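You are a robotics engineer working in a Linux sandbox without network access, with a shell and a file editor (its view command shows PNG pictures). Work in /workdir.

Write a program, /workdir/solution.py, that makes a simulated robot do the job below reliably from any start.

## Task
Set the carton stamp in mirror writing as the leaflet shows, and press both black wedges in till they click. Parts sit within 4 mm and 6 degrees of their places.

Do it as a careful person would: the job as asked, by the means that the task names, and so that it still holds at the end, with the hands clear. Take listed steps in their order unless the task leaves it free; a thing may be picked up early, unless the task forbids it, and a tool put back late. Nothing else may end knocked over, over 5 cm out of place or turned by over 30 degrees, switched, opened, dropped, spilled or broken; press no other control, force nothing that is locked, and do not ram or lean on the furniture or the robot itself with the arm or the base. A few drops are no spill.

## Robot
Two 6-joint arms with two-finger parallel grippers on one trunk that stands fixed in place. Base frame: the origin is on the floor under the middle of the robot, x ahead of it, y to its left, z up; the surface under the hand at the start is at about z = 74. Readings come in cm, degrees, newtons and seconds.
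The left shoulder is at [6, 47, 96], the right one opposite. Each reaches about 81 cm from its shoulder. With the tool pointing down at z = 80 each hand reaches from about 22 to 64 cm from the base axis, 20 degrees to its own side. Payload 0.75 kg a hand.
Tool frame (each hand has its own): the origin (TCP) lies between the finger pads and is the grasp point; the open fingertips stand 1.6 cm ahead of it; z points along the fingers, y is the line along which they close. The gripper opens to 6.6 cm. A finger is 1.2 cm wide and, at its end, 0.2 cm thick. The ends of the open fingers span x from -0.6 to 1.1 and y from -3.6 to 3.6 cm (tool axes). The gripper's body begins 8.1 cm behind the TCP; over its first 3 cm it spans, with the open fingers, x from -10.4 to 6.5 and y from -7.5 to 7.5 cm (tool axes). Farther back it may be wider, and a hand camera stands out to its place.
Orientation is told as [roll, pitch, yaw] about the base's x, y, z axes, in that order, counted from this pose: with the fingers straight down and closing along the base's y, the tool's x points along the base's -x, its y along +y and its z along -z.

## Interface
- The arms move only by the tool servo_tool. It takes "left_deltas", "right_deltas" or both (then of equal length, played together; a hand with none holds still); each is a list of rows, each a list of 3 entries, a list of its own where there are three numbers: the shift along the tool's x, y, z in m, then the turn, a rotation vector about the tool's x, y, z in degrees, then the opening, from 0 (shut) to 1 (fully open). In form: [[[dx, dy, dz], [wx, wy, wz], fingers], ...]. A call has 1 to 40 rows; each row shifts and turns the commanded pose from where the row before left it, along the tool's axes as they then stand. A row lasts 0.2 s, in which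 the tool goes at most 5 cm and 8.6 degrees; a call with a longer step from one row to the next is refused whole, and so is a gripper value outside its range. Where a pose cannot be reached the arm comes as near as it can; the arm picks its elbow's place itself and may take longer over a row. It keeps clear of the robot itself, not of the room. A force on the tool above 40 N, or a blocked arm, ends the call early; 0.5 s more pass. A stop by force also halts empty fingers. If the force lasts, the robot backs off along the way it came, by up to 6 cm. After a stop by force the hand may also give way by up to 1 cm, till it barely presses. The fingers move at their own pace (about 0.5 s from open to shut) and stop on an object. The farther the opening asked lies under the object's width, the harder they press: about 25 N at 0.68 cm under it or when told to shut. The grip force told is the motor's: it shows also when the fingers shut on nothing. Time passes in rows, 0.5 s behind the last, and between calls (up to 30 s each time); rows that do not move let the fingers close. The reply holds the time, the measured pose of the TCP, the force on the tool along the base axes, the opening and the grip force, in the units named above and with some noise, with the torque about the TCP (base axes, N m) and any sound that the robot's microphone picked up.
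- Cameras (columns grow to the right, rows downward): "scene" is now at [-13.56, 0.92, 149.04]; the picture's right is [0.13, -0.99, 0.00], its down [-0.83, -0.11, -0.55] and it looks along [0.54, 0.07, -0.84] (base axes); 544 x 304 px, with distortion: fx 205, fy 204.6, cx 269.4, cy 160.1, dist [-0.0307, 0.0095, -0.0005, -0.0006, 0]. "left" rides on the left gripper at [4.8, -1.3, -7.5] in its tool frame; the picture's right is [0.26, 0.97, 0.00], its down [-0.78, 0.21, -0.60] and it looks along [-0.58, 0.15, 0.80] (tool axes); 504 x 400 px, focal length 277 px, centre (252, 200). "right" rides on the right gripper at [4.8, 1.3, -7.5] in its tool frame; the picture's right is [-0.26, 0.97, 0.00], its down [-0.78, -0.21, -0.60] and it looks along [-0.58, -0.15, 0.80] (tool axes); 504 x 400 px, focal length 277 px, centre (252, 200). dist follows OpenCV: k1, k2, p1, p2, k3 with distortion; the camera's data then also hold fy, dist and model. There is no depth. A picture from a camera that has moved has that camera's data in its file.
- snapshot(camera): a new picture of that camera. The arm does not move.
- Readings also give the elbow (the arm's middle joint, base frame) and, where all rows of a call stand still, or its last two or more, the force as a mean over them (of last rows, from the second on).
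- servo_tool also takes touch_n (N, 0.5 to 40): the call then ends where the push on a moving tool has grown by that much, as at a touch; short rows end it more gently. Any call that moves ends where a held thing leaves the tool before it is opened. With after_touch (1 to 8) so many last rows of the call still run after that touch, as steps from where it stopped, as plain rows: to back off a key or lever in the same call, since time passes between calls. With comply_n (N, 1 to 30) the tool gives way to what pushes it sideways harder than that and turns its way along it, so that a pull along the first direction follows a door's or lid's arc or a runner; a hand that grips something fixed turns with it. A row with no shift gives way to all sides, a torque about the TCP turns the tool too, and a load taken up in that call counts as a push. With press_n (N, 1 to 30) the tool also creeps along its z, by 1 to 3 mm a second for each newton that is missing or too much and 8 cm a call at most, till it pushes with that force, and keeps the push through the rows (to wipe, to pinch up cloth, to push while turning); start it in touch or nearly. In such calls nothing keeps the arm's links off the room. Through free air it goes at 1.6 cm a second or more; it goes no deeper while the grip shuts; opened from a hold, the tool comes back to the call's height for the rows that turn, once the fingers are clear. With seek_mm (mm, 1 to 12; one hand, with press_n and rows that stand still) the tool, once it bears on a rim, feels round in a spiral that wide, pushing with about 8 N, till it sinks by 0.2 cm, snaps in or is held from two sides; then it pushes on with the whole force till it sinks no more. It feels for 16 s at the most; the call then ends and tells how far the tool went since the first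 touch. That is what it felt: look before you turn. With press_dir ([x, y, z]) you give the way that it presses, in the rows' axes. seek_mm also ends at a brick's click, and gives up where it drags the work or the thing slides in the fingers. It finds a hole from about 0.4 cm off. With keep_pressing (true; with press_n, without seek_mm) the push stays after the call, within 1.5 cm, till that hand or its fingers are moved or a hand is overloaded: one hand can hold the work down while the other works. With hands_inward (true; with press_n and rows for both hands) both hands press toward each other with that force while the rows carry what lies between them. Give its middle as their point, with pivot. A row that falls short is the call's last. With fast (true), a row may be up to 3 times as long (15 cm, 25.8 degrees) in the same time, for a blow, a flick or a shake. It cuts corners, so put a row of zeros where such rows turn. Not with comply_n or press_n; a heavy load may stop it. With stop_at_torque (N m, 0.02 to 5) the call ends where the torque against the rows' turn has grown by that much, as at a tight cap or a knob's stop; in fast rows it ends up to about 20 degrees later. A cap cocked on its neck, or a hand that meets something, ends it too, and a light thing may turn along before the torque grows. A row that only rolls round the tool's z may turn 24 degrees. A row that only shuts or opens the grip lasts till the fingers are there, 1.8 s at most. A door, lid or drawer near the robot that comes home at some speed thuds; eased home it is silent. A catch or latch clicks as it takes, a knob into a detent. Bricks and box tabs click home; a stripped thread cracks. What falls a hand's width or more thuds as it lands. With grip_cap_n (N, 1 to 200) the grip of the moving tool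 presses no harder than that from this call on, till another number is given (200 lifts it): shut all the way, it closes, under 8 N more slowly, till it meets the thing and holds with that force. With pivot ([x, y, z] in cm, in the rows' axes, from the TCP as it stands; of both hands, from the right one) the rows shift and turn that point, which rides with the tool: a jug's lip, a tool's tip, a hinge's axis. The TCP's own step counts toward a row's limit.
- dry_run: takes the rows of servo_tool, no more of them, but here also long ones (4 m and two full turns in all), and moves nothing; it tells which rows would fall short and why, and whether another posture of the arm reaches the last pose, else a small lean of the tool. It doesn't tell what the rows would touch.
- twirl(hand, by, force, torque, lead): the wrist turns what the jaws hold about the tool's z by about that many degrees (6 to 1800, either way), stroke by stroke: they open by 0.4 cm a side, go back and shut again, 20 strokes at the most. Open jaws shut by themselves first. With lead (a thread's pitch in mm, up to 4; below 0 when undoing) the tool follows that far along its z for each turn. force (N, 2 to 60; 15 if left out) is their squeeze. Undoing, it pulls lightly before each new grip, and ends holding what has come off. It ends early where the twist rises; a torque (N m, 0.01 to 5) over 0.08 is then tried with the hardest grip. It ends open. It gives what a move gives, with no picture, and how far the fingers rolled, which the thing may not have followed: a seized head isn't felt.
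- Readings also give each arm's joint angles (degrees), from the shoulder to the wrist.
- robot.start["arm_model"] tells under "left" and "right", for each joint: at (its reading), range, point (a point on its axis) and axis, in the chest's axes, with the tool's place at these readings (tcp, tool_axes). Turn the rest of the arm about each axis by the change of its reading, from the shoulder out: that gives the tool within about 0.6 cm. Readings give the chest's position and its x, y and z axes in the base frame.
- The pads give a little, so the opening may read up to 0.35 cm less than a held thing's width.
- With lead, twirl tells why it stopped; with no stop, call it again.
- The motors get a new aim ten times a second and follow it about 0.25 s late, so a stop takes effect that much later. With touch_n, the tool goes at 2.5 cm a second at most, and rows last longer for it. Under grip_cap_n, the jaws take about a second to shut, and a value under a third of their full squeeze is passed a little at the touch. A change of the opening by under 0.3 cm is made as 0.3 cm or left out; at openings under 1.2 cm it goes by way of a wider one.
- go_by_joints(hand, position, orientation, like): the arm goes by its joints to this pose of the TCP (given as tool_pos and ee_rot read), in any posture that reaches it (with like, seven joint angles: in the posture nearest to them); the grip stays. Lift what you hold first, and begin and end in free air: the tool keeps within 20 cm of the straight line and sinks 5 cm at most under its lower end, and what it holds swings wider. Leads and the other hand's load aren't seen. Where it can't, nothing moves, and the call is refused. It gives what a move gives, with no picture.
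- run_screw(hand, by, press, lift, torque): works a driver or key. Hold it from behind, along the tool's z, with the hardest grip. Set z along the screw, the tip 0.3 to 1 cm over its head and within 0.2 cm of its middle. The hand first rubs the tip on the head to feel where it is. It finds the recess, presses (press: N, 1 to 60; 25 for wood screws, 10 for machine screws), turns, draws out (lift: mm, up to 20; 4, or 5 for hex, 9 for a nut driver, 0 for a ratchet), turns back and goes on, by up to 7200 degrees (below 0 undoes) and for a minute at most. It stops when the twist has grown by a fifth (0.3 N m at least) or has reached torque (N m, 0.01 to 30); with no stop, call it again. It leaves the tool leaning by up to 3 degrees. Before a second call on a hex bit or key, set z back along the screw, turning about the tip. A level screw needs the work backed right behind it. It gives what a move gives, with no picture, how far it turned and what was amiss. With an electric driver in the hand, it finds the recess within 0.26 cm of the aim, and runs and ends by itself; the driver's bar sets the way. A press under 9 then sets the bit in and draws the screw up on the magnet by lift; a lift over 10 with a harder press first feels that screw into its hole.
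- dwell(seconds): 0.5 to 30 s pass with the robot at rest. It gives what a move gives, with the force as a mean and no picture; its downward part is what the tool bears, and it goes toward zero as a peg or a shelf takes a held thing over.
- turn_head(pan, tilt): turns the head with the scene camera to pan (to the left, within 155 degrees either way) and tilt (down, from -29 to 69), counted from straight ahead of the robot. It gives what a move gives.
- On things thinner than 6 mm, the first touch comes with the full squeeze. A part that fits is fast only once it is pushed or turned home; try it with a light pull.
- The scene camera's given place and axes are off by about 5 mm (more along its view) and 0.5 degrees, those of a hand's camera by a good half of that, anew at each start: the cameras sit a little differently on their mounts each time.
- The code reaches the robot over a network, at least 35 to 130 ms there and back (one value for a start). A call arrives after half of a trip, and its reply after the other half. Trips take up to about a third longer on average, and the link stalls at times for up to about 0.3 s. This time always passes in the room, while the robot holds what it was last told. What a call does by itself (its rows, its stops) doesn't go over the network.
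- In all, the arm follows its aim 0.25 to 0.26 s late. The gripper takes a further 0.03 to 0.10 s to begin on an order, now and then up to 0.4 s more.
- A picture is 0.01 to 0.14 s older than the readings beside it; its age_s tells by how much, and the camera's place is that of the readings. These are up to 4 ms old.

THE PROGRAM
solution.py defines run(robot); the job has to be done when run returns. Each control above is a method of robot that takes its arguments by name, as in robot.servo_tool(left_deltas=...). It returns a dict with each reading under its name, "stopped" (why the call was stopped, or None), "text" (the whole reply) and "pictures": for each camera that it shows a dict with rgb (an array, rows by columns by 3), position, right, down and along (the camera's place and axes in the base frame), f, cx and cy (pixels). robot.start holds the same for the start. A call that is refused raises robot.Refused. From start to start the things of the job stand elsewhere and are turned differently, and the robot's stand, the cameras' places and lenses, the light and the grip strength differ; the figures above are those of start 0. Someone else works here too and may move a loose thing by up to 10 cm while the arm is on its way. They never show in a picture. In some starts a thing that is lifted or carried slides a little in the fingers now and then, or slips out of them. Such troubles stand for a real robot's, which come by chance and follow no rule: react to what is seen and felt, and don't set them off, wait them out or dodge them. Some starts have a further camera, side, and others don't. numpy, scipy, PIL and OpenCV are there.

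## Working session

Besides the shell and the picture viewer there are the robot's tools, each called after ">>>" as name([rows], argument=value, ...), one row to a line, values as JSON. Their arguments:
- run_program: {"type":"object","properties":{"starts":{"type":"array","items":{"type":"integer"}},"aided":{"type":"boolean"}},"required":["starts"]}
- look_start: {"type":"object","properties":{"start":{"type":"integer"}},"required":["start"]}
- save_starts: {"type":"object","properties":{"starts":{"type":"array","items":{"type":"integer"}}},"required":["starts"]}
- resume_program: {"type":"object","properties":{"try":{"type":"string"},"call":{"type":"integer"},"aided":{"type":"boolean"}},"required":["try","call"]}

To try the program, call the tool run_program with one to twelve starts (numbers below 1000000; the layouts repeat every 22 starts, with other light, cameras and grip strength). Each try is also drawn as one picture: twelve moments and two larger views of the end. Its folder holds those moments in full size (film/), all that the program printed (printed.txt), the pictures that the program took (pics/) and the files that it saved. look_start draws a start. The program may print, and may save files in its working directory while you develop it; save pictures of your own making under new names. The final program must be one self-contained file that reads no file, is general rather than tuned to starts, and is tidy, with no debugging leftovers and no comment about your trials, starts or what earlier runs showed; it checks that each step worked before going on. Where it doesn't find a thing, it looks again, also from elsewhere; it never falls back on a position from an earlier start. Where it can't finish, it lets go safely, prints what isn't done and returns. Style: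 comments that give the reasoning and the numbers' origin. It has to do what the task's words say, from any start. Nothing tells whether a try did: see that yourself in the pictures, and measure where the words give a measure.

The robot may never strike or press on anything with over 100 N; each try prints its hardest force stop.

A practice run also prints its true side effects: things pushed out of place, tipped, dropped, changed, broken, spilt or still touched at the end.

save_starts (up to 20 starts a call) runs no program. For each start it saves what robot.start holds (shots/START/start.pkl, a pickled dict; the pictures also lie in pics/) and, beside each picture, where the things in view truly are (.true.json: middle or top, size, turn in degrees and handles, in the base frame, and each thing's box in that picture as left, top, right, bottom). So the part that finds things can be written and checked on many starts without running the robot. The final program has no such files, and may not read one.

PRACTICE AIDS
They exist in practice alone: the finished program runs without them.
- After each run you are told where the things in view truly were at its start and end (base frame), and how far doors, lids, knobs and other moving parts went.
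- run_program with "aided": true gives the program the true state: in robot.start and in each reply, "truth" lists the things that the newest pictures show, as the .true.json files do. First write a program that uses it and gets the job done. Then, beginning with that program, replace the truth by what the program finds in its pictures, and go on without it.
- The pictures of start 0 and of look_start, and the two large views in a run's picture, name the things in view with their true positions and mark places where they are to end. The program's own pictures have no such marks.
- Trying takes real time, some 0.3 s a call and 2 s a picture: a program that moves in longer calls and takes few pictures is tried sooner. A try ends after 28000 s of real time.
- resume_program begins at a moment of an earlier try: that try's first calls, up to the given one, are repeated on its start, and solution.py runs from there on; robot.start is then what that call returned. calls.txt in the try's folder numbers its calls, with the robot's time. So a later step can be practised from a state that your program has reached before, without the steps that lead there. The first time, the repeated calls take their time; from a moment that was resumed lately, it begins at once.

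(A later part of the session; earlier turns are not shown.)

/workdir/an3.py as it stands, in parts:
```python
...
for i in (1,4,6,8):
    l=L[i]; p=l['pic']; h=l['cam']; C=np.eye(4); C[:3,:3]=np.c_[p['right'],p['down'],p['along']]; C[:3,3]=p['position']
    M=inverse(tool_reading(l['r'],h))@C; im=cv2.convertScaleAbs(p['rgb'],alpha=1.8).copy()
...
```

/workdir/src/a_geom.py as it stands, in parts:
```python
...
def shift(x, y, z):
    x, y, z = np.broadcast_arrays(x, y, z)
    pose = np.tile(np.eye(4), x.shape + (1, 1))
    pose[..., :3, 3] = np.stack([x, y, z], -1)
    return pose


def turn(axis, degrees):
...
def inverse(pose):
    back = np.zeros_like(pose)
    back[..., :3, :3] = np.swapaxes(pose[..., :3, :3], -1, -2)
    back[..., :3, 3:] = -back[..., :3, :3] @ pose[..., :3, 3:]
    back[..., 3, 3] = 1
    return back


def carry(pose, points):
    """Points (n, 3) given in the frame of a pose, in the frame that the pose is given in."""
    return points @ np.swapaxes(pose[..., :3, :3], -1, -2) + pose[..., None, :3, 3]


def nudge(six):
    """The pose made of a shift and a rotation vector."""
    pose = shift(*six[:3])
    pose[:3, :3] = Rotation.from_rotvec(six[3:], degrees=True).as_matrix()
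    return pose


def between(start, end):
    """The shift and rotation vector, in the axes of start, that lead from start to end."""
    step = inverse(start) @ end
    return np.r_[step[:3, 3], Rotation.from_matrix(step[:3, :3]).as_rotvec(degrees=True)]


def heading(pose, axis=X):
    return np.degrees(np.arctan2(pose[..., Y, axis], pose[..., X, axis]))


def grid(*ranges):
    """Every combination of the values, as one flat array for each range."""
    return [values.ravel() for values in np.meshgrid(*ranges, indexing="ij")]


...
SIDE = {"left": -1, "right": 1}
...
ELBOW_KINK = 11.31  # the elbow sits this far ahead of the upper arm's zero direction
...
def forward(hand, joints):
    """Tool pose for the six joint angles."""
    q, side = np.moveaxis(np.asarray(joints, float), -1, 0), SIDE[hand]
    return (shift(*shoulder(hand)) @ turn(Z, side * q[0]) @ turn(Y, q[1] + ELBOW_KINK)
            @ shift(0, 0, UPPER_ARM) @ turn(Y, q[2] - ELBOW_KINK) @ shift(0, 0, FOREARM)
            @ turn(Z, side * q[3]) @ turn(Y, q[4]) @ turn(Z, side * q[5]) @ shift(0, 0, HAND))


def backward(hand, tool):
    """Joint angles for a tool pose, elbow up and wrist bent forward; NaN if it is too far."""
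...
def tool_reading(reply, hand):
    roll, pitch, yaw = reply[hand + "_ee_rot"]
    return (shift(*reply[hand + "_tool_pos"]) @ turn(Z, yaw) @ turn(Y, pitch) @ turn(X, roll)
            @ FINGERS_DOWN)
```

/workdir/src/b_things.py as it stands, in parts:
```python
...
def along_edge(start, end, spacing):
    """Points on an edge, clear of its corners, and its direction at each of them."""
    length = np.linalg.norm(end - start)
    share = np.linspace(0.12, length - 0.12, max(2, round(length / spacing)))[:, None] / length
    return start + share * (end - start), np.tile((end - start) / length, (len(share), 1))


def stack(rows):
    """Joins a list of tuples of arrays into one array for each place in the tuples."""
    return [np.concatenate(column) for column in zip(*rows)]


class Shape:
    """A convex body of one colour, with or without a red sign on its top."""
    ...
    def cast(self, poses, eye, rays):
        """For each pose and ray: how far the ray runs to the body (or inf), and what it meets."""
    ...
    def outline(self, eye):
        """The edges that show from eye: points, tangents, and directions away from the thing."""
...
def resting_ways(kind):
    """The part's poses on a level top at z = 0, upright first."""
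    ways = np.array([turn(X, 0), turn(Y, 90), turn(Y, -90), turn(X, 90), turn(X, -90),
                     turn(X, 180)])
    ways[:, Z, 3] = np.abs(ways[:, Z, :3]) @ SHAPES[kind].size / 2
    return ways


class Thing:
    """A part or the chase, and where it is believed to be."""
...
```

View /workdir/v/a.png

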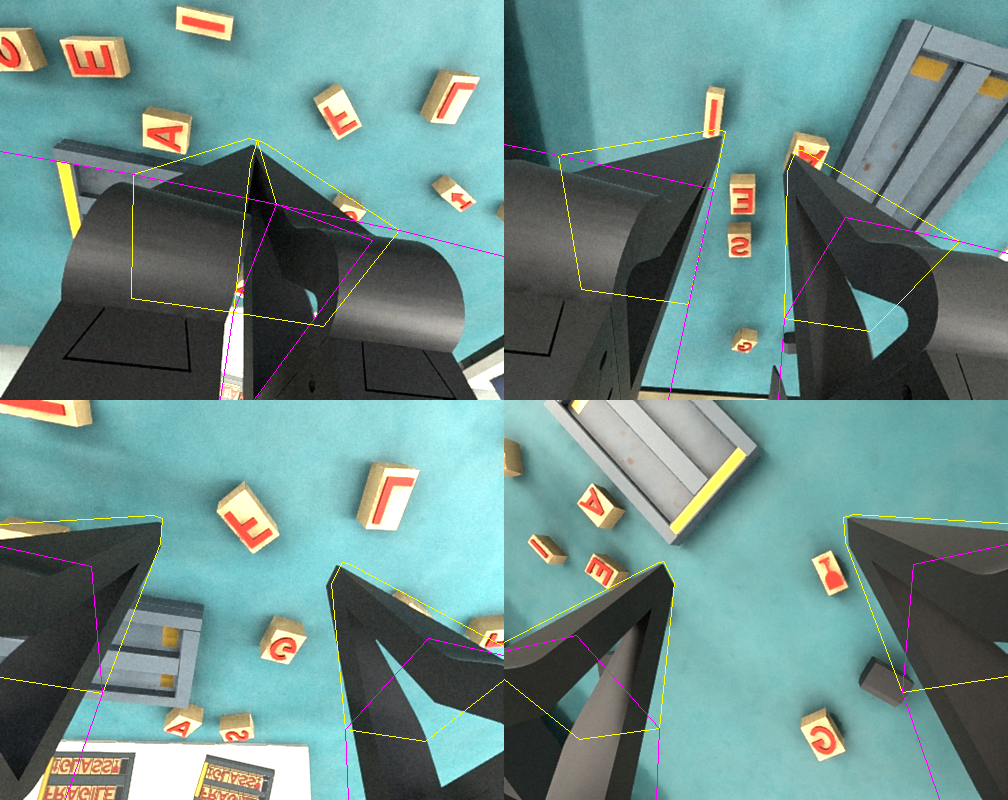

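```bash
cd /workdir; cat > src/c_view.py <<'EOF'

# ---------------------------------------------------------------------------------------------
# Pictures of the hand cameras. A thing is first matched by the colours that it would show, and
# its pose is then fitted to its edges, which are found to a fraction of a pixel.
# ---------------------------------------------------------------------------------------------
FINGERTIP = np.array([0.35, 0, 1.6])  # the middle of the fingers' ends, in the tool frame

# How well a pixel's colour (column) agrees with the expected one (row). Shadow makes the chase
# dark and gloss makes a wedge grey, so those two agree in part. Red counts double, because it
# alone tells blocks of like size apart.
AGREEMENT = np.array([[1, 0, 0, 0, 0, 0], [0, 1, 0, 0.2, 0.2, 0], [0, 0, 2, 0, 0, 0],
                      [0, 0, 0, 1, 0.6, 0], [0, 0, 0, 0.7, 1, 0]])


def finger_corners(gap, side, depth, front, back, inner, outer):
    """A finger's cross-section at some depth behind its end."""
    return [(x, side * (gap / 2 + y), FINGERTIP[Z] - depth)
            for x in (front, back) for y in (inner, outer)]


def finger_hulls(gap):
    """Convex pieces that enclose the fingers, which widen from their ends like pyramids."""
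    sections = [(0, 0.82, -0.13, 0, 0.32), (5, 1.87, -1.88, 0.3, 2.6), (7.6, 3.6, -3.2, 0.3, 4.5)]
    return [np.array(finger_corners(gap, side, *sections[k])
                     + finger_corners(gap, side, *sections[k + 1]))
            for side in (-1, 1) for k in (0, 1)]


def finger_edges(gap):
    """The three edges of each finger that the hand's own camera sees against the room."""
    lines = []
    for side in (-1, 1):
        front, back = np.array([0.82, gap / 2, 1.6]), np.array([-0.13, gap / 2, 1.6])
        flank = front + [0, 0.32, 0]
        for start, end, outward in [(flank, flank + [0.53, 1.0, -2.5], (1, 1, 1)),
                                    (front, back, (0, -1, 1)),
                                    (back, back + [-1.22, 0.35, -3.5], (-1, -1, 0))]:
            points, tangents = along_edge(start, end, 0.2)
            lines.append([rows * [1, side, 1] for rows in
                          (points, tangents, np.tile(outward, (len(points), 1)))])
    return stack(lines)


def chroma(rgb):
    """Log ratios red/green and green/blue, which do not change with light and shadow."""
    smooth = cv2.GaussianBlur(rgb.astype(np.float32), (0, 0), 0.8) + 4
    return (np.log(smooth[..., 0] / smooth[..., 1]), np.log(smooth[..., 1] / smooth[..., 2]),
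            smooth.mean(2))


def table_colour(rgb):
    """Chroma and brightness of the teal table: the white balance for a camera."""
    channels = chroma(rgb)
    teal = channels[0] < np.percentile(channels[0], 15) + 0.12
    return [float(np.median(channel[teal])) for channel in channels]


def camera_pose(picture):
    axes = np.c_[picture["right"], picture["down"], picture["along"]]
    pose = shift(*picture["position"])
    pose[:3, :3] = Rotation.from_matrix(axes).as_matrix()
    return pose


def sample(image, pixels):
    pixels = pixels.astype(np.float32)
    return cv2.remap(image, pixels[..., 0], pixels[..., 1], cv2.INTER_LINEAR,
                     borderMode=cv2.BORDER_REPLICATE)


class View:
    """One picture, with the pose of its camera and a colour class for each pixel."""

    def __init__(self, picture, camera, table):
        self.rgb, self.camera = picture["rgb"].astype(np.float32), camera
        self.focal = picture["f"]
        self.centre = np.array([picture["cx"], picture["cy"]]) - 0.5
        warm, yellow, bright = chroma(picture["rgb"])
        warm, yellow = warm - table[0], yellow - table[1]
        self.features = {"warm": warm, "yellow": 0.5 * yellow, "dark": -0.4 * np.log(bright)}
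        # Against the table, (warm, yellow) is about (0.4, 0.1) for grey and black, (0.57, 0.33)
        # for wood, (1.4, 0.3) for red and (0.6, 1) for brass; the limits lie halfway between.
        teal = warm < 0.2
        level = np.median(bright[teal]) if teal.mean() > 0.05 else table[2]
        self.colours = np.select(
            [teal, yellow > 0.62, warm > 0.95, (yellow + 0.5 * warm > 0.46) & (bright > level / 3),
             bright < 0.55 * level], [TABLE, GREY, RED, WOOD, DARK], GREY).astype(np.uint8)

    @property
    def eye(self):
        return self.camera[:3, 3]

    def pixels(self, points):
        local = (points - self.eye) @ self.camera[:3, :3]
        return local[..., :2] / np.maximum(local[..., 2:], 0.3) * self.focal + self.centre

    def rays(self, pixels):
        local = np.c_[(pixels - self.centre) / self.focal, np.ones(len(pixels))]
        return local @ self.camera[:3, :3].T

    def on_level(self, pixels, height):
        rays = self.rays(pixels)
        return self.eye + rays * (height - self.eye[Z]) / np.minimum(rays[:, Z:], -1e-3)

    def fill(self, image, points, value, margin):
        hull = cv2.convexHull(self.pixels(points).round().astype(np.int32))
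        cv2.fillConvexPoly(image, hull, value)
        cv2.polylines(image, [hull], True, value, 2 * margin + 1)

    def colour_at(self, pixels):
        column, row = np.moveaxis(pixels.round().astype(int), -1, 0)
        rows, columns = self.colours.shape
        inside = (row >= 0) & (row < rows) & (column >= 0) & (column < columns)
        return np.where(inside, self.colours[row * inside, column * inside], HIDDEN)

    def scene(self, things, pixels):
        """Depth and colour that these things, on the bare table, would give at the pixels."""
        rays = self.rays(pixels)
        depth, colour = np.full(len(rays), np.inf), np.full(len(rays), TABLE)
        for thing in things:
            corners = self.pixels(carry(thing.pose, thing.shape.corners))
            if np.any(corners.min(0) > pixels.max(0)) or np.any(corners.max(0) < pixels.min(0)):
                continue
            near, shown = (rows[0] for rows in thing.shape.cast(thing.pose[None], self.eye, rays))
            if thing.kind == "chase":
                near = self.into_channels(thing, rays, near)
            colour, depth = np.where(near < depth, shown, colour), np.minimum(near, depth)
        return depth, colour

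    def into_channels(self, chase, rays, depth):
        """Rays that meet the chase's box over a channel run on to its floor."""
        met = carry(inverse(chase.pose), self.eye + np.minimum(depth, 1e3)[:, None] * rays)
        through = ((np.abs(np.abs(met[:, X]) - ROW_X[0]) < ROW_WIDTH / 2)
                   & (np.abs(met[:, Y]) < ROW_END))
        return np.where(through, depth + (CHASE_TOP - CHASE_FLOOR) / np.abs(rays[:, Z]), depth)

    def edges(self, points, tangents, outward, feature, reach):
        """Looks across each expected edge, up to reach pixels, for a fall of the feature.

        Returns which were found, where, and the edges' outward normals in the picture.
        """
        expected = self.pixels(points)
        normals = (self.pixels(points + 0.01 * tangents) - expected)[:, ::-1] * [1, -1]
        normals /= np.linalg.norm(normals, axis=1, keepdims=True) + 1e-9
        normals *= np.sign(np.sum((self.pixels(points + 0.01 * outward) - expected) * normals, 1,
                                  keepdims=True))

        def across(image, offsets):
            return sample(image, expected[:, None] + normals[:, None] * offsets[..., None])

        offsets = np.arange(-reach - 1.5, reach + 1.6, 0.5)
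        profile = across(self.features[feature], offsets[None])
        fall, offsets = profile[:, :-6] - profile[:, 6:], offsets[3:-3]
        best = np.argmax(fall * (1 - 0.4 * (offsets / reach)**2), 1)
        offset, found = offsets[best], fall[np.arange(len(best)), best] > 0.1
        for _ in range(2):
            # The edge lies where the colours on its two sides are mixed half and half.
            colours = across(self.rgb, offset[:, None] + np.arange(-2.5, 2.6, 0.5))
            inner, outer = colours[:, :2].mean(1)[:, None], colours[:, -2:].mean(1)[:, None]
            share = (np.sum((colours - outer) * (inner - outer), 2)
                     / (np.sum((inner - outer)**2, 2) + 1e-6))
            offset = offset + 3.5 * (np.clip(share[:, 2:-2], -0.1, 1.1).mean(1) - 0.5)
        seen = expected + normals * offset[:, None]
        for side in (-3, 3):
            found &= self.colour_at(seen + side * normals) != HIDDEN
        return found, seen, normals

    def slopes(self, points, normals):
        """How far each point moves along its normal in the picture for 1 cm along x, y and z."""
        local = (points - self.eye) @ self.camera[:3, :3]
        inward = np.sum(normals * local[:, :2], 1) / local[:, Z]
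        return (np.c_[normals, -inward] * self.focal / local[:, Z:]) @ self.camera[:3, :3].T


def displaced(pose, six, axes):
    """The pose shifted along and turned about the given axes, which run through its middle."""
    six = np.atleast_2d(six)
    moved = np.broadcast_to(pose, (len(six), 4, 4)).copy()
    spin = Rotation.from_rotvec(six[:, 3:] @ axes.T, degrees=True).as_matrix()
    moved[:, :3, :3] = spin @ moved[:, :3, :3]
    moved[:, :3, 3] += six[:, :3] @ axes.T
    return moved


class Patch:
    """Some hundred pixels round a place, against which poses of one thing are scored."""

    def __init__(self, view, points, others, count=700):
        corners = view.pixels(points)
        low, high = corners.min(0).clip(-150, 650), corners.max(0).clip(-150, 650)
        stride = max(1.0, np.sqrt(np.prod(high - low) / count))
        self.random = np.random.default_rng(0)
        pixels = np.stack(grid(*(np.arange(a, b + stride, stride) for a, b in zip(low, high))), 1)
        self.pixels = (pixels + self.random.uniform(-0.5, 0.5, pixels.shape) * stride).round()
        self.eye, self.rays = view.eye, view.rays(self.pixels)
        self.seen = view.colour_at(self.pixels)
        self.depth, expected = view.scene(others, self.pixels)
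        self.explained = AGREEMENT[expected, self.seen]

    def render(self, shape, poses):
        depth, colour = shape.cast(poses, self.eye, self.rays)
        return np.isfinite(depth), (depth < self.depth) & (self.seen != HIDDEN), colour

    def gain(self, shape, poses):
        """How many more pixels are explained with the thing at each pose than without it."""
        _, shown, colour = self.render(shape, poses)
        return np.sum(shown * (AGREEMENT[colour, self.seen] - self.explained), 1)

    def judge(self, shape, pose):
        """The share of the thing that is in sight, and how well it matches there (0 to 1)."""
        covered, shown, colour = (rows[0] for rows in self.render(shape, pose[None]))
        match = np.minimum(AGREEMENT[colour, self.seen], 1)[shown].sum() / max(1, shown.sum())
        red, seen_red = shown & (colour == RED), shown & (self.seen == RED)
        if np.sum(red | seen_red) > 0.08 * shown.sum():
            match = min(match, 0.25 + np.sum(red & seen_red) / np.sum(red | seen_red))
        return shown.sum() / max(1, covered.sum()), match

    def search(self, shape, poses, slack, axes=np.eye(3), rounds=4):
        """Climbs from the best of the poses by random steps that start at slack and shrink."""
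        gains = self.gain(shape, poses)
        for scale in np.geomspace(1, 0.15, rounds):
            best = np.argsort(-gains, kind="stable")[:3]
            steps = self.random.normal(size=(16 * len(best), 6)) * slack * scale
            tries = displaced(np.repeat(poses[best], 16, 0), steps, axes)
            poses = np.concatenate([poses[best], tries])
            gains = np.r_[gains[best], self.gain(shape, tries)]
        return poses[np.argmax(gains)], gains.max()


def measure(view, thing, others, reach):
    """A thing's edges in the view: model points, normals and the pixels where they were seen."""
    eye = carry(inverse(thing.pose), view.eye[None])[0]
    lines = [(*thing.shape.outline(eye), "warm")]
    if thing.kind == "chase":
        lines.append((*CHASE_MARKS, "yellow"))
    found = []
    for local, tangents, outward, feature in lines:
        points, axes = carry(thing.pose, local), thing.pose[:3, :3]
        good, seen, normals = view.edges(points, tangents @ axes.T, outward @ axes.T, feature,
                                         reach)
        distance = (points - view.eye) @ view.camera[:3, Z]
        blockers = others + [thing] * (feature == "yellow")
        for side in (-2, 2):
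            depth, _ = view.scene(blockers, view.pixels(points) + side * normals)
            good &= (distance > 2) & (depth > distance - 0.4)
        found.append((local[good], normals[good], seen[good]))
    return stack(found)


def twist_slopes(slopes, points, centre, axes):
    """Pixel movement for shifts along (cm) and turns about (degrees) axes through centre."""
    return np.c_[slopes @ axes, np.radians(np.cross(points - centre, slopes)) @ axes]


def true_mount(picture, mount, gap, table):
    """The camera's pose on the hand, shifted till the fingers lie where the picture has them."""
    view, lines = View(picture, mount.copy(), table), finger_edges(gap)
    for reach in (20, 12, 6, 3, 3):
        good, seen, normals = view.edges(*lines, "dark", reach)
        points, seen, normals = lines[0][good], seen[good], normals[good]
        for _ in range(4):
            miss = np.sum((view.pixels(points) - seen) * normals, 1)
            slopes, weight = view.slopes(points, normals), 1 / (1 + (6 * miss / reach)**2)
            stiffness = 10.0  # a mount is off by some 0.3 cm
            view.camera[:3, 3] += np.linalg.solve(
                slopes.T @ (weight[:, None] * slopes) + stiffness * np.eye(3),
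                slopes.T @ (weight * miss) - stiffness * (view.eye - mount[:3, 3]))
    return view.camera, np.sum(np.abs(miss) < 1) / len(good)

EOF
cat > src/d_world.py <<'EOF'

# ---------------------------------------------------------------------------------------------
# What the robot knows. The hands truly lie up to 1 cm and 6 degrees from where they are read,
# so each picture also corrects a model of its arm: a Kalman filter whose state holds the errors
# of both arms and the pose of the chase, which serves as their common landmark.
# ---------------------------------------------------------------------------------------------
# An arm's errors and their likely sizes: an offset for each joint, sag of shoulder, elbow and
# wrist under their load, and a rest (shift and turn of the tool) that holds only nearby.
ERROR_SIZE = np.array([0.7, 0.7, 1, 2, 2, 3] + [0.7, 0.7, 1] + [0.12] * 3 + [0.35] * 3)
ERRORS = {"left": slice(0, 15), "right": slice(15, 30)}
CHASE_STATE = slice(30, 33)  # x, y, heading

# How far a thing may lie from where it is expected, as shifts and turns.
ON_TABLE = np.array([1, 1, 0, 0, 0, 8])
ANYHOW = np.array([0.6, 0.6, 0.4, 12, 12, 12])
IN_CHASE = np.array([0.1, 0.6, 0, 0, 0, 1])
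IN_HAND = np.array([0.4, 0.08, 0.4, 1.5, 7, 1.5])  # tool axes: the jaws fix y and two turns

WORK_AREA = np.array([[20.5, -57], [79, 57]])  # the table top in front of the robot's platform


def joint_errors(errors, joints):
    """By how much the true joint angles exceed their readings."""
    upper = np.sin(np.radians(joints[..., 1] + ELBOW_KINK))
    fore = np.sin(np.radians(joints[..., 1] + joints[..., 2]))
    hand = forward("left", joints * [0, 1, 1, 1, 1, 0])[..., X, Z]
    load = np.stack([0 * upper, 0.5 * upper + 0.35 * fore + 0.15 * hand, 0.7 * fore + 0.3 * hand,
                     0 * upper, hand, 0 * upper], -1)
    return errors[:6] + load * [0, errors[6], errors[7], 0, errors[8], 0]


def in_area(points, margin=0.0):
    return np.all((points[..., :2] > WORK_AREA[0] + margin)
                  & (points[..., :2] < WORK_AREA[1] - margin), -1)


class World:
    def __init__(self):
        self.state = np.zeros(33)
        self.covariance = np.diag(np.r_[ERROR_SIZE, ERROR_SIZE, 1, 1, 1]**2)
        self.last_joints = {}
        self.chase = None
        self.loose = []  # parts that still have to be set
        self.rows = [[], []]  # parts that stand in the channels, from right to left

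    def things(self):
        return [self.chase] * (self.chase is not None) + self.rows[0] + self.rows[1] + self.loose

    def tool(self, hand, joints, state=None):
        """Where the tool truly is when the joints read these angles."""
        errors = (self.state if state is None else state)[ERRORS[hand]]
        return forward(hand, joints + joint_errors(errors, joints)) @ nudge(errors[9:])

    def joints(self, hand, tool):
        """The joint readings at which the tool truly has this pose."""
        errors = self.state[ERRORS[hand]]
        true = backward(hand, tool @ inverse(nudge(errors[9:])))
        return true - joint_errors(errors, true - errors[:6])

    def arm_moved(self, hand, joints):
        """The local part of an arm's error fades as the arm leaves the place of its last look."""
        travel = np.abs(joints - self.last_joints.get(hand, joints)).sum()
        self.last_joints[hand] = joints
        rest, keep = np.arange(33)[ERRORS[hand]][9:], 0.95 * np.exp(-travel / 60)
        fade = np.ones(33)
        fade[rest] = keep
        self.state *= fade
        self.covariance *= np.outer(fade, fade)
        self.covariance[rest, rest] += (1 - keep**2) * ERROR_SIZE[9:]**2

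    def chase_may_have_moved(self, distance):
        self.covariance[CHASE_STATE, CHASE_STATE] += np.diag([1, 1, 9]) * distance**2

    def place_chase(self, x, y, angle):
        self.state[CHASE_STATE] = x, y, angle
        self.chase.pose = shift(x, y, TABLE_TOP + CHASE_TOP) @ turn(Z, angle)

    def fit(self, view, hand, joints, mount, free, reaches):
        """Fits the arm's errors, the chase and the free things to the edges in the view.

        free lists (thing, slack, axes, held); a held thing rides with the camera.
        """
        start, size = self.state.copy(), len(self.state)
        anchors = [inverse(view.camera) @ thing.pose if held else thing.pose
                   for thing, _, _, held in free]
        prior = np.zeros((size + 6 * len(free) + 1,) * 2)
        prior[:size, :size] = np.linalg.inv(self.covariance)
        # The last unknown is how far blur makes all edges seem to lie outward, in pixels.
        slacks = np.concatenate([slack for _, slack, _, _ in free] + [[0.3]])
        prior[size:, size:] = np.diag(1 / np.maximum(slacks, 0.01)**2)
        change = np.zeros(len(prior))
        camera_slopes = np.array([between(view.camera, self.tool(hand, joints, start + step) @ mount)
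                                  for step in 0.01 * np.eye(size)]).T / 0.01
        fitted = [thing for thing, _, _, _ in free] + [self.chase] * (self.chase is not None)
        present = list(dict.fromkeys(self.things() + fitted))
        for reach in reaches:
            edges = [measure(view, thing, [other for other in present if other is not thing], reach)
                     for thing in fitted]
            for _ in range(3):
                information, pull = prior.copy(), -prior @ change
                for k, (thing, (local, normals, seen)) in enumerate(zip(fitted, edges)):
                    points = carry(thing.pose, local)
                    miss = np.sum((seen - view.pixels(points)) * normals, 1) - change[-1]
                    slopes, rows = view.slopes(points, normals), np.zeros((len(miss), len(prior)))
                    rows[:, -1] = 1
                    axes, held = free[k][2:] if k < len(free) else (np.eye(3), False)
                    own = twist_slopes(slopes, points, thing.place, axes)
                    if k < len(free):
                        rows[:, size + 6 * k:size + 6 * k + 6] = own
                    if not held:
                        rows[:, :size] = -twist_slopes(slopes, points, view.eye,
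                                                       view.camera[:3, :3]) @ camera_slopes
                    if thing is self.chase:
                        rows[:, CHASE_STATE] = own[:, [0, 1, 5]]
                    # Edges count as good to 1 px, as neighbours err alike; strays count less.
                    weight = 1 / (1 + (4 * miss / reach)**2)
                    information += rows.T @ (weight[:, None] * rows)
                    pull += rows.T @ (weight * miss)
                change += np.linalg.solve(information, pull)
                self.state = start + change[:size]
                view.camera = self.tool(hand, joints) @ mount
                if self.chase is not None:
                    self.place_chase(*self.state[CHASE_STATE])
                for k, ((thing, _, axes, held), anchor) in enumerate(zip(free, anchors)):
                    thing.pose = displaced(view.camera @ anchor if held else anchor,
                                           change[size + 6 * k:size + 6 * k + 6], axes)[0]
        self.covariance = np.linalg.inv(information)[:size, :size]

    def patch(self, view, thing, margin, count=700):
        corners = thing.shape.corners + margin * np.sign(thing.shape.corners)
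        others = [other for other in self.things() if other is not thing]
        return Patch(view, carry(thing.pose, corners), others, count)

    def find_chase(self, view):
        """Looks for the chase anywhere near the middle of the table, about square to the robot."""
        shape = SHAPES["chase"]
        x, y, angle = grid(np.arange(40, 67, 2.0), np.arange(-18, 19, 2.0), [-20, -10, 0, 10, 20])
        area = box((33, -30, TABLE_TOP), (72, 30, TABLE_TOP))
        patch = Patch(view, area, [], 2500)
        patch.seen[~in_area(view.on_level(patch.pixels, TABLE_TOP))] = HIDDEN
        pose, _ = patch.search(shape, shift(x, y, TABLE_TOP + CHASE_TOP) @ turn(Z, angle),
                               ON_TABLE / 2)
        shown, match = patch.judge(shape, pose)
        if shown > 0.7 and match > 0.7:
            self.chase = self.chase or Thing("chase", pose)
            self.place_chase(*pose[:2, 3], heading(pose))
            self.chase_may_have_moved(3)

    def slack(self, part):
        if part not in self.loose:
            return IN_CHASE
        level = np.abs(part.pose[Z, :3]).max() > 0.9995
        low = carry(part.pose, part.shape.corners)[:, Z].min() < TABLE_TOP + RELIEF + 0.1
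        return ON_TABLE if level and low else ANYHOW

    def track(self, view):
        """Finds the known parts again, and forgets loose ones that are plainly not there."""
        found = []
        for part in self.rows[0] + self.rows[1] + self.loose:
            if np.mean(view.colour_at(view.pixels(carry(part.pose, part.shape.corners)))
                       != HIDDEN) < 0.25:
                continue
            patch, slack = self.patch(view, part, 1.0), self.slack(part)
            pose, _ = patch.search(part.shape, part.pose[None], slack / 2)
            shown, match = patch.judge(part.shape, pose)
            if shown > 0.45 and match > 0.7:
                part.pose = pose
                found.append(part)
            elif part in self.loose:
                shown, match = patch.judge(part.shape, part.pose)
                if shown > 0.7 and match < 0.6:
                    self.loose.remove(part)
        return found

    def strange_blobs(self, view, colours, held):
        """Pixel lists of the patches of these colours that no known thing accounts for."""
        mask = np.isin(view.colours, colours).astype(np.uint8)
        for thing in self.things() + held:
            if thing.shape.colour in colours or DARK in colours:
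                view.fill(mask, carry(thing.pose, thing.shape.corners), 0, 2)
        mask = cv2.morphologyEx(mask, cv2.MORPH_OPEN, np.ones((5, 5), np.uint8))
        count, index = cv2.connectedComponents(mask)
        for label in range(1, count):
            pixels = np.argwhere(index == label)[:, ::-1].astype(float)
            place = view.on_level(pixels.mean(0)[None], TABLE_TOP + 1.1)[0]
            depth = (place - view.eye) @ view.camera[:3, Z]
            area = len(pixels) * (depth / view.focal)**2
            if in_area(place) and 2.5 < area < 50 and np.linalg.norm(place - view.eye) < 55:
                yield pixels

    def recognise(self, view, pixels, kinds, held):
        """The part that explains a blob, if one of these kinds does."""
        middle = pixels.mean(0)[None]
        place = view.on_level(middle, TABLE_TOP + 1.1)[0]
        on_chase = self.over_chase(view.on_level(middle, TABLE_TOP + 3)[0], 1.5)
        patch = Patch(view, place + box((-2.9, -2.9, -1.2), (2.9, 2.9, 2.5 + 2 * on_chase)),
                      self.things() + held, 1100)
        if np.mean(view.colour_at(pixels[::5] + [[[3, 3]], [[-3, -3]], [[3, -3]], [[-3, 3]]])
                   == HIDDEN) > 0.03:
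            return None
        # Most parts rest as they were laid out. Only if that fails are the other faces tried,
        # and on the chase, where a fallen part may lie askew, other heights and tilts.
        usual = [1] if kinds == ["wedge"] else [0]
        attempts = [(usual, [0], ON_TABLE / 4), (range(6), [0], ON_TABLE / 4)]
        if on_chase:
            attempts.append((range(6), [1.2, 2.4, 3.7], ANYHOW / 1.5))
        best = None
        for faces, heights, slack in attempts:
            starts = []
            for kind, face, height in itertools.product(kinds, faces, heights):
                way = resting_ways(kind)[face]
                x, y, z = view.on_level(middle, TABLE_TOP + height + way[Z, 3] - 0.1)[0]
                poses = shift(x, y, TABLE_TOP + height) @ turn(Z, np.arange(0, 360, 10)) @ way
                gains = patch.gain(SHAPES[kind], poses)
                starts += [(gains[k], kind, poses[k]) for k in np.argsort(-gains)[:2]]
            for _, kind, pose in sorted(starts, key=lambda start: -start[0])[:4 + len(faces)]:
                pose, gain = patch.search(SHAPES[kind], pose[None], slack, rounds=5)
                if best is None or gain > best[0]:
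                    best = gain, kind, pose
            gain, kind, pose = best
            shown, match = patch.judge(SHAPES[kind], pose)
            depth, _ = SHAPES[kind].cast(pose[None], view.eye, view.rays(pixels[::3]))
            self.dbg = (kind, shown, match, np.isfinite(depth).mean())
            if shown > 0.7 and match > 0.78 and np.isfinite(depth).mean() > 0.88:
                return Thing(kind, pose)
        return None

    def over_chase(self, point, margin):
        if self.chase is None:
            return False
        local = carry(inverse(self.chase.pose), point[None])[0]
        return bool(np.all(np.abs(local[:2]) < self.chase.shape.size[:2] / 2 + margin))

    def discover(self, view, held):
        """Adds the parts that the view shows for the first time."""
        found = []
        for colours, kinds in (((WOOD, RED), list(BLOCKS)), ((DARK, GREY), ["wedge"])):
            for pixels in self.strange_blobs(view, colours, held):
                part = self.recognise(view, pixels, kinds, held)
                if part is not None:
                    self.loose.append(part)
                    found.append(part)
        return found

EOF
cat > vt.py <<'EOF'
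for f in 'a_geom b_things c_view d_world'.split(): exec(compile(open(f'src/{f}.py').read(),f,'exec'))
import pickle,time,json,sys
np.set_printoptions(precision=2,suppress=True,linewidth=170)
def tname(n): return {'arrow block':'arrow','goblet block':'goblet','locking wedge':'wedge','stamp chase':'chase'}.get(n) or n.split()[1].upper()
def draw(view,things):
    im=cv2.resize(view.rgb.astype('u1'),None,fx=2,fy=2,interpolation=cv2.INTER_CUBIC)
    for t in things:
        P=t.shape.outline(carry(inverse(t.pose),view.eye[None])[0])[0]
        if t.kind=='chase': P=np.vstack([P,CHASE_MARKS[0]])
        for u in view.pixels(carry(t.pose,P))*2+.5:
            if 0<=u[0]<1007 and 0<=u[1]<799: im[int(u[1]+.5),int(u[0]+.5)]=(255,255,255) if t.kind!='chase' else (255,0,255)
    return im
def show(n,ims,c=2):
    ims=list(ims)+[ims[0]*0]*(-len(ims)%c); cv2.imwrite(f'v/{n}.png',np.vstack([np.hstack(ims[i:i+c]) for i in range(0,len(ims),c)])[...,::-1])
def look(W,h,p,gap,nom,mount,table):
    q=backward(h,camera_pose(p)@inverse(nom)); W.arm_moved(h,q)
    tool=W.tool(h,q); v=View(p,tool@mount,table)
    for hull in finger_hulls(gap): v.fill(v.colours,carry(tool,hull),HIDDEN,2)
    if W.chase is None: W.find_chase(v)
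    parts=W.track(v); parts+=W.discover(v,[])
    W.fit(v,h,q,mount,[(t,W.slack(t)*2,np.eye(3),False) for t in parts],(10,5,3,2))
    return v,parts,q
EOF
cat > an4.py <<'EOF'
exec(open('vt.py').read())
ims=[]
for s in range(0,20):
  S=pickle.load(open(f'shots/{s}/start.pkl','rb'))
  for h in SIDE:
    t0=time.time(); W=World(); p=S['pictures'][h]; nom=inverse(tool_reading(S,h))@camera_pose(p); table=table_colour(p['rgb']); gap=S[h+'_finger_gap']
    mount,ok=true_mount(p,nom,gap,table)
    v,parts,q=look(W,h,p,gap,nom,mount,table)
    T=[t for c in ('left','right','scene') for t in json.load(open(f'shots/{s}/pics/000_{c}.true.json'))['things']]
    out=[]
    for t in parts:
        m=min(T,key=lambda a:np.linalg.norm(np.array(a['centre'])-t.place)); dy=(heading(t.pose)-m['yaw']+180)%360-180
        if t.kind in EITHER_WAY_ROUND: dy=(dy+90)%180-90
        out.append(('' if tname(m['name'])==t.kind else '!!'+tname(m['name']))+f"{t.kind}:{np.linalg.norm(np.array(m['centre'])-t.place):.1f}/{dy:.0f}"+('' if t.kind=='wedge' or t.pose[2,2]>.99 else 'TILT'))
    print(s,h[0],(mount-nom)[:3,3],'%.2f'%ok,'%.1fs'%(time.time()-t0),W.chase is not None,*out)
    if s in(4,12): ims.append(draw(v,W.things())[:600])
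show('a',ims)
EOF
python3 an4.py
```

```text
0 l [ 0.31  0.04 -0.27] 0.93 1.5s False I:0.4/1 S:0.3/1 E:0.4/0 L:0.6/0 F:0.6/0 arrow:0.7/-0 L:0.9/1 A:0.8/1 S:0.9/0
0 r [0.05 0.04 0.19] 0.96 0.8s False E:0.3/3 S:0.4/3 goblet:1.1/2
1 l [-0.08  0.24  0.01] 0.97 2.0s False A:0.9/-1 L:0.8/-2 L:0.4/-2
1 r [-0.57  0.03  0.55] 0.87 2.9s False S:1.0/-4 wedge:1.4/-7
2 l [0.19 0.27 0.38] 0.92 2.3s False A:0.6/1 L:0.9/0 S:0.8/0 F:0.9/0
2 r [ 0.14 -0.17 -0.16] 0.97 1.0s False S:0.6/2 E:0.4/2 A:0.4/2 goblet:0.7/2
3 l [ 0.04 -0.12  0.29] 0.93 2.5s False goblet:0.9/0 L:1.1/-1 E:0.9/-1 L:0.7/-1 S:0.7/0
3 r [ 0.29 -0.06 -0.1 ] 0.86 0.8s False G:0.3/2 A:0.7/3 A:0.4/2 S:0.7/4 wedge:0.6/-89
4 l [-0.    0.02 -0.09] 0.95 1.9s False arrow:0.9/-2 L:0.2/-4 R:0.2/-2
4 r [-0.07 -0.2   0.3 ] 0.87 0.9s False A:1.7/3 goblet:2.8/3 A:3.0/5 S:3.0/4
5 l [ 0.31  0.12 -0.08] 0.93 1.7s False R:0.7/-3 F:0.8/-1 G:1.1/-1 L:1.4/-1 wedge:0.9/62
5 r [0.26 0.13 0.01] 0.91 1.0s False arrow:0.2/1 G:0.4/1 A:0.8/1 E:0.7/1
6 l [ 0.14  0.11 -0.16] 0.92 2.7s False E:2.1/6 R:1.4/5 wedge:2.3/-56
6 r [-0.41  0.06  0.65] 0.95 1.2s False goblet:1.2/1 S:1.1/-0 E:1.2/0 A:1.3/-0 A:1.3/0
7 l [ 0.19 -0.1  -0.02] 0.91 2.2s False G:1.6/-2 A:2.5/-2 I:1.9/-2 F:1.9/-1
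7 r [-0.16  0.15  0.33] 0.72 1.4s False S:1.1/6 A:2.8/6 goblet:3.2/6 G:3.9/6 wedge:1.6/-56
8 l [-0.17 -0.27  0.18] 0.84 1.5s False L:0.4/-3 A:1.2/-3 R:0.5/-2 I:0.4/-3 F:0.8/-2 S:1.8/-3
8 r [-0.61  0.01  0.28] 0.97 1.3s False A:0.9/-4 S:2.3/-2 G:2.3/-3
9 l [-0.18 -0.03  0.06] 0.80 2.4s False L:0.5/-1 goblet:0.5/0 arrow:0.4/0 I:0.4/-1 G:0.2/-1
9 r [ 0.49  0.17 -0.23] 0.92 0.6s False S:0.8/-3 E:1.2/-2 wedge:1.8/27
10 l [0.17 0.2  0.13] 0.96 0.9s False I:0.6/0 arrow:0.5/0 S:0.7/1 R:0.7/1 G:1.2/1
10 r [ 0.23 -0.31  0.21] 0.89 1.4s False S:1.0/-4 I:1.2/-4 A:1.0/-5 G:2.6/-3 L:3.0/-5 !!EF:2.8/-7 wedge:1.4/54 wedge:2.1/-21
11 l [-0.23  0.17  0.16] 0.92 0.9s False A:0.3/-1 F:1.1/-2 G:1.3/-1 L:1.6/-2 I:1.7/-2 wedge:0.6/81
11 r [-0.39 -0.05  0.28] 0.83 0.7s True A:0.6/-0 E:0.4/-0 S:0.5/-1
12 l [0.18 0.18 0.17] 0.99 1.4s False arrow:1.6/5 A:2.3/5 R:1.5/5 G:2.5/5
12 r [ 0.27 -0.01  0.07] 0.88 1.0s False arrow:0.8/-2 A:1.4/-1 A:0.8/-2 E:1.2/-2 goblet:1.4/-2
13 l [0.05 0.06 0.31] 0.97 1.0s False R:0.6/1 G:0.7/0 I:0.6/0 L:1.0/1 A:1.1/0 S:1.1/1
13 r [ 0.06 -0.09  0.23] 0.92 1.1s False G:1.3/-4 A:0.7/-5 G:0.9/-4 E:1.5/-5 goblet:1.6/-5 wedge:0.8/-5
14 l [-0.13  0.02  0.27] 0.96 0.8s False arrow:1.1/-1 L:1.2/-0 A:1.1/-1 G:1.1/-0
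14 r [-0.07 -0.08  0.52] 0.95 1.0s False A:0.3/3 A:1.4/2 G:0.7/3 goblet:1.2/3 E:1.1/1 wedge:1.8/-58
15 l [-0.35 -0.01  0.42] 0.96 1.5s False L:0.4/-5 R:0.8/-4 L:1.5/-4
15 r [ 0.3  -0.13 -0.46] 0.95 1.3s False L:0.4/1 E:0.3/1 G:0.3/1 G:0.3/0 S:0.3/1 goblet:0.9/0 A:0.7/0
16 l [-0.12 -0.03  0.57] 0.95 1.6s False E:0.3/4
16 r [-0.04  0.07 -0.07] 0.97 0.8s False E:3.2/5 S:2.7/6 A:3.4/6 A:3.3/149 wedge:2.3/57
17 l [ 0.    0.17 -0.22] 0.97 0.9s False L:0.8/0 I:0.5/1 R:0.8/1 L:0.9/1 G:1.0/2
17 r [ 0.17  0.   -0.5 ] 0.88 1.0s False L:1.6/-2 G:1.2/-2 E:1.6/-1 goblet:1.6/-1 S:2.0/-1 A:2.5/-2 wedge:1.3/4
18 l [ 0.54  0.01 -0.35] 0.95 0.9s False G:0.3/-1 L:0.4/-1 arrow:0.5/-1 R:0.6/-1 F:0.7/-1
18 r [-0.17  0.08 -0.26] 0.87 0.7s False A:1.0/2 S:1.2/2 G:1.3/1 goblet:0.6/3 wedge:0.9/-64 wedge:1.0/-2
19 l [ 0.05 -0.07  0.68] 0.92 1.3s False goblet:0.5/0 R:0.3/1 G:0.1/2 L:0.4/2 S:0.1/2 L:0.1/0
19 r [-0.1  -0.01  0.12] 0.93 0.8s False S:0.6/0 A:0.5/0 E:0.5/-1
```

```bash
cd /workdir; cat > an5.py <<'EOF'
exec(open('vt.py').read())
ims=[]
srcs=[('runs/003_start0/pics/%s_right'%n) for n in ('021','023','026')]+['shots/%d/pics/000_right'%s for s in (0,12,17,4)]
import glob
for f in srcs:
    p=json.load(open(f+'.json')); p['rgb']=cv2.imread(f+'.png')[...,::-1].copy()
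    if f==srcs[0]: print({k:v for k,v in p.items() if k!='rgb'})
    table=table_colour(p['rgb'])
    v=View(dict(p,f=277.4,cx=252,cy=200),np.eye(4),table)
    m=cv2.morphologyEx(np.isin(v.colours,(DARK,GREY)).astype('u1'),cv2.MORPH_OPEN,np.ones((5,5)))
    n,ix,st,ce=cv2.connectedComponentsWithStats(m)
    for k in range(1,n):
        if 700<st[k,4]<14000 and st[k,4]>.6*st[k,2]*st[k,3]:
            r=int(max(st[k,2:4])*.7); c=ce[k].astype(int); P=np.pad(p['rgb'],((200,200),(200,200),(0,0)))
            crop=P[c[1]+200-r:c[1]+200+r,c[0]+200-r:c[0]+200+r]
            ims.append(cv2.resize(cv2.convertScaleAbs(crop,alpha=2),(400,400),interpolation=cv2.INTER_CUBIC))
show('a',ims[:12],4)
EOF
python3 an5.py
```

```text
{'position': [22.07, -10.04, 89.9], 'right': [0.2546, 0.9671, -0.0001], 'down': [0.7745, -0.204, 0.5989], 'along': [0.579, -0.1525, -0.8009], 'f': 277.4, 'cx': 252.0, 'cy': 200.0, 'age_s': 0.11}
```

View /workdir/v/a.png

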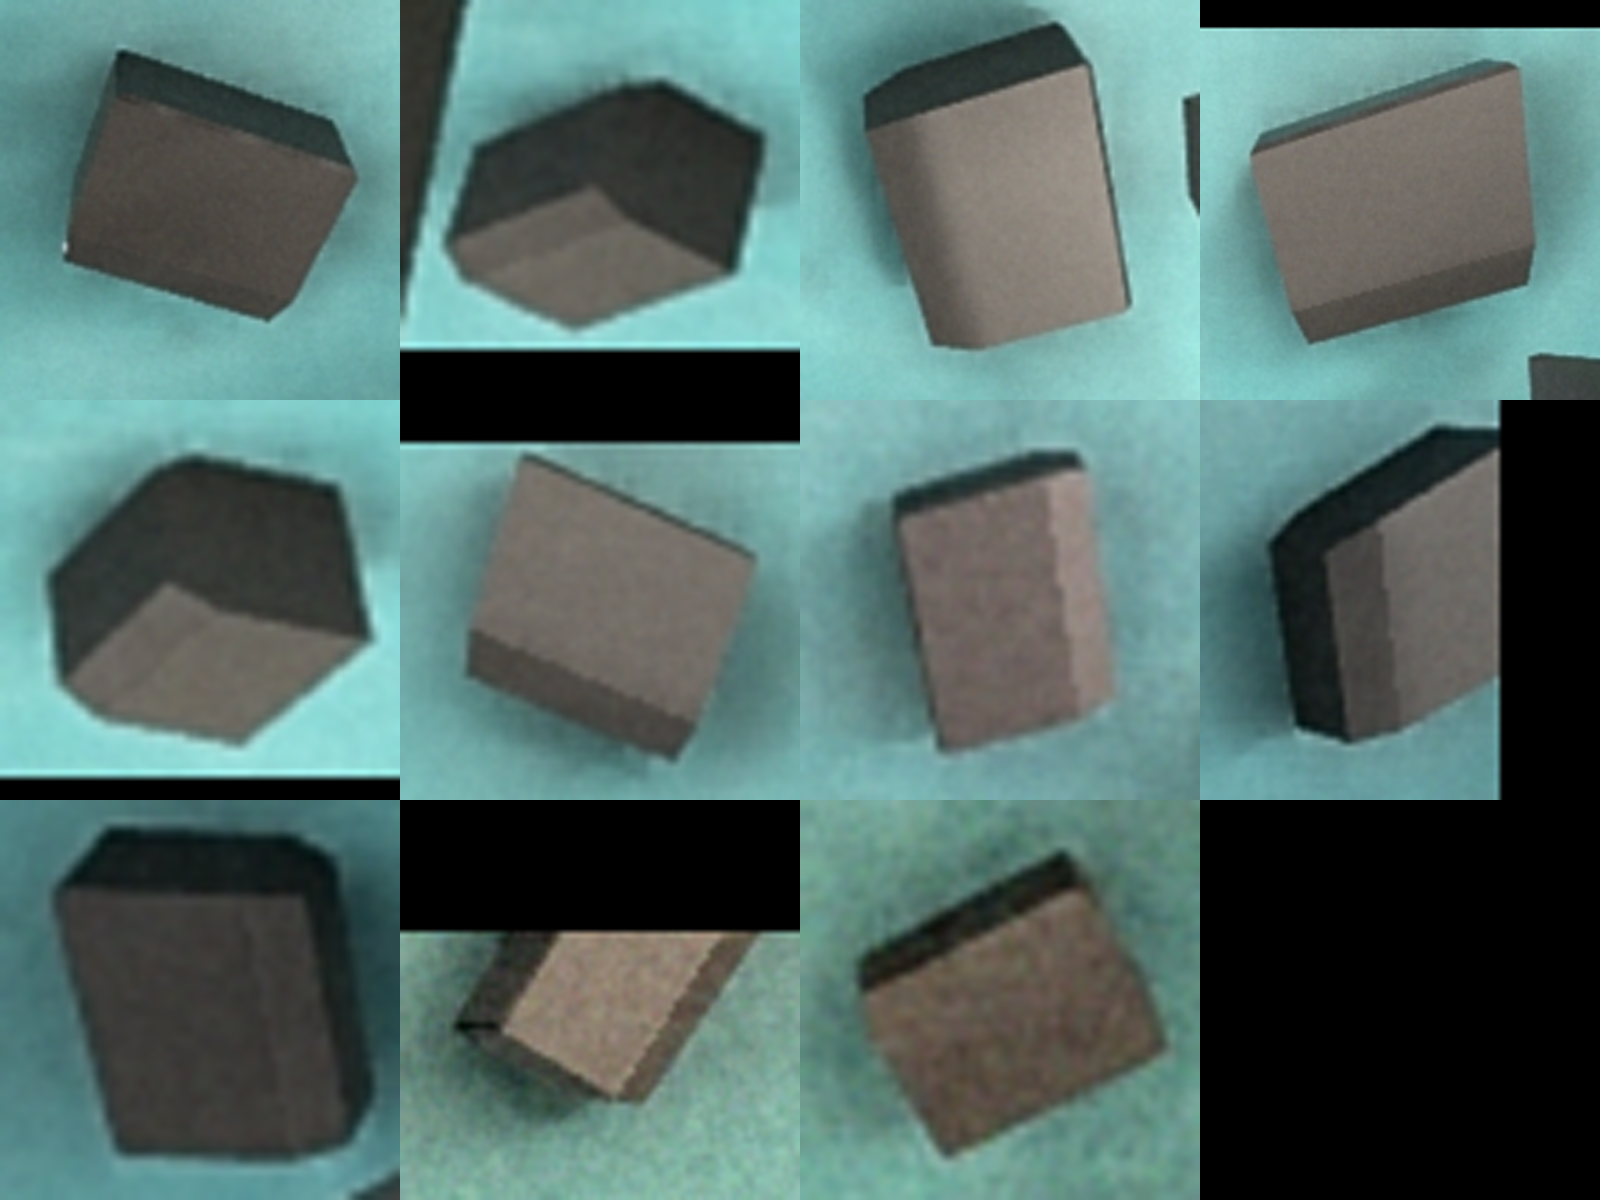

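```bash
cd /workdir; python3 - <<'EOF'
s=open('src/c_view.py').read()
s=s.replace('''        self.colours = np.select(
            [teal, yellow > 0.62, warm > 0.95, (yellow + 0.5 * warm > 0.46) & (bright > level / 3),
             bright < 0.55 * level], [TABLE, GREY, RED, WOOD, DARK], GREY).astype(np.uint8)
''','''        wood = (yellow > np.where(bright > level, 0.13, 0.24)) & (bright > level / 3)
        self.colours = np.select([teal, yellow > 0.62, warm > 0.95, wood, bright < 0.55 * level],
                                 [TABLE, GREY, RED, WOOD, DARK], GREY).astype(np.uint8)
''')
s=s.replace('''def true_mount(''','''def misfit(view, thing, others):
    """Fits a resting thing to its edges; returns how far they still miss, on average in px^2."""
    anchor, change = thing.pose, np.zeros(6)
    prior = np.diag(1 / np.array([1, 1, 0.3, 1, 1, 10])**2)
    for reach in (6, 3, 3):
        local, normals, seen = measure(view, thing, others, reach)
        for _ in range(2):
            points = carry(thing.pose, local)
            miss = np.sum((seen - view.pixels(points)) * normals, 1)
            rows = twist_slopes(view.slopes(points, normals), points, thing.place, np.eye(3))
            weight = 1 / (1 + (2 * miss / reach)**2)
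            change += np.linalg.solve(prior + rows.T @ (weight[:, None] * rows),
                                      rows.T @ (weight * miss) - prior @ change)
            thing.pose = displaced(anchor, change, np.eye(3))[0]
    thing.pose = displaced(anchor, change * (ON_TABLE > 0), np.eye(3))[0]
    lost = max(0, 0.85 * len(thing.shape.outline(carry(inverse(anchor), view.eye[None])[0])[0])
               - len(miss))
    return (np.minimum(miss**2, 4).sum() + 4 * lost + change @ prior @ change) / (len(miss) + lost)


def true_mount(''')
open('src/c_view.py','w').write(s)
EOF
cat > an6.py <<'EOF'
exec(open('vt.py').read())
V=[]
for f in ['runs/003_start0/pics/%s_right'%n for n in ('021','023','026')]:
    p=json.load(open(f+'.json')); p['rgb']=cv2.imread(f+'.png')[...,::-1].copy()
    v=View(p,camera_pose(p)@nudge(np.zeros(6)),table_colour(p['rgb']))
    nom=np.eye(4); nom[:3,:3]=[[-0.2558,-0.7756,-0.577],[0.9667,-0.2054,-0.1525],[0,-0.5968,0.8024]]; nom[:3,3]=4.82,1.28,-7.54
    tool=v.camera@inverse(nom)@nudge(np.array([.45,-.15,0,1.6,.6,3.7])); v.camera=tool@nom
    for hull in finger_hulls(6.6): v.fill(v.colours,carry(tool,hull),HIDDEN,2)
    W=World()
    for px in W.strange_blobs(v,(DARK,GREY),[]):
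        x,y,z=v.on_level(px.mean(0)[None],75.1)[0]; res=[]
        for yaw in range(0,360,20):
            t=Thing('wedge',shift(x,y,74)@turn(Z,yaw)@resting_ways('wedge')[1]); misfit(v,t,[]); res.append((misfit(v,t,[]),t))
        res.sort(key=lambda a:a[0]); print(f[-9:],len(px),[(round(m,2),int(heading(t.pose,Y))) for m,t in res[:7]])
        if len(px)>2500: V.append((v,res[0][1]))
for L in (.6,.7,.8,.9,1.0):
    row=[]
    for foot in (.6,.7,.75,.8,.85,.9):
        sh=Shape(np.vstack([box((-1.1,-2,-1.6+L),(1.1,2,1.6)),box((-foot,-2,-1.6),(foot,2,-1.6))[::2]]),DARK,spacing=.1); m=[]
        for v,t in V:
            u=Thing('wedge',t.pose); u.shape=sh; m.append(misfit(v,u,[]))
        row.append(np.mean(m))
    print(L,np.array(row).round(3).tolist())
EOF
python3 an6.py
```

```text
021_right 3603 [(np.float64(0.35), -126), (np.float64(0.55), -126), (np.float64(0.92), 52), (np.float64(1.01), 52), (np.float64(1.58), 53), (np.float64(2.18), -131), (np.float64(2.33), -38)]
021_right 2991 [(np.float64(2.39), -3), (np.float64(2.47), 177), (np.float64(2.47), 177), (np.float64(2.65), -94), (np.float64(2.65), -94), (np.float64(2.65), -94), (np.float64(2.68), 83)]
021_right 634 [(np.float64(2.41), -3), (np.float64(2.46), -3), (np.float64(2.49), 177), (np.float64(2.5), 177), (np.float64(2.64), 86), (np.float64(2.67), -94), (np.float64(2.69), 178)]
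021_right 728 [(np.float64(1.15), 110), (np.float64(1.15), 110), (np.float64(1.16), 110), (np.float64(1.6), -60), (np.float64(1.6), -63), (np.float64(1.63), -58), (np.float64(1.99), -32)]
023_right 4522 [(np.float64(0.19), -126), (np.float64(0.2), -126), (np.float64(0.2), -126), (np.float64(0.32), 53), (np.float64(0.32), 53), (np.float64(0.36), 53), (np.float64(1.54), 144)]
023_right 603 [(np.float64(2.63), -177), (np.float64(2.71), 3), (np.float64(2.86), 2), (np.float64(2.92), -174), (np.float64(2.99), 4), (np.float64(3.0), -86), (np.float64(3.01), -87)]
026_right 7391 [(np.float64(0.76), -126), (np.float64(0.76), -126), (np.float64(0.77), -126), (np.float64(1.4), 52), (np.float64(1.4), 52), (np.float64(1.41), 53), (np.float64(2.52), -37)]
026_right 1130 [(np.float64(0.09), 108), (np.float64(0.09), 108), (np.float64(0.1), 108), (np.float64(0.19), 107), (np.float64(0.78), -72), (np.float64(0.78), -72), (np.float64(0.78), -71)]
0.6 [0.922, 0.934, 0.904, 0.931, 0.958, 1.005]
0.7 [0.9, 0.912, 0.89, 0.914, 0.939, 0.995]
0.8 [0.903, 0.902, 0.894, 0.9, 0.948, 0.992]
0.9 [0.899, 0.902, 0.885, 0.9, 0.939, 0.991]
1.0 [0.92, 0.905, 0.886, 0.899, 0.962, 0.99]
```

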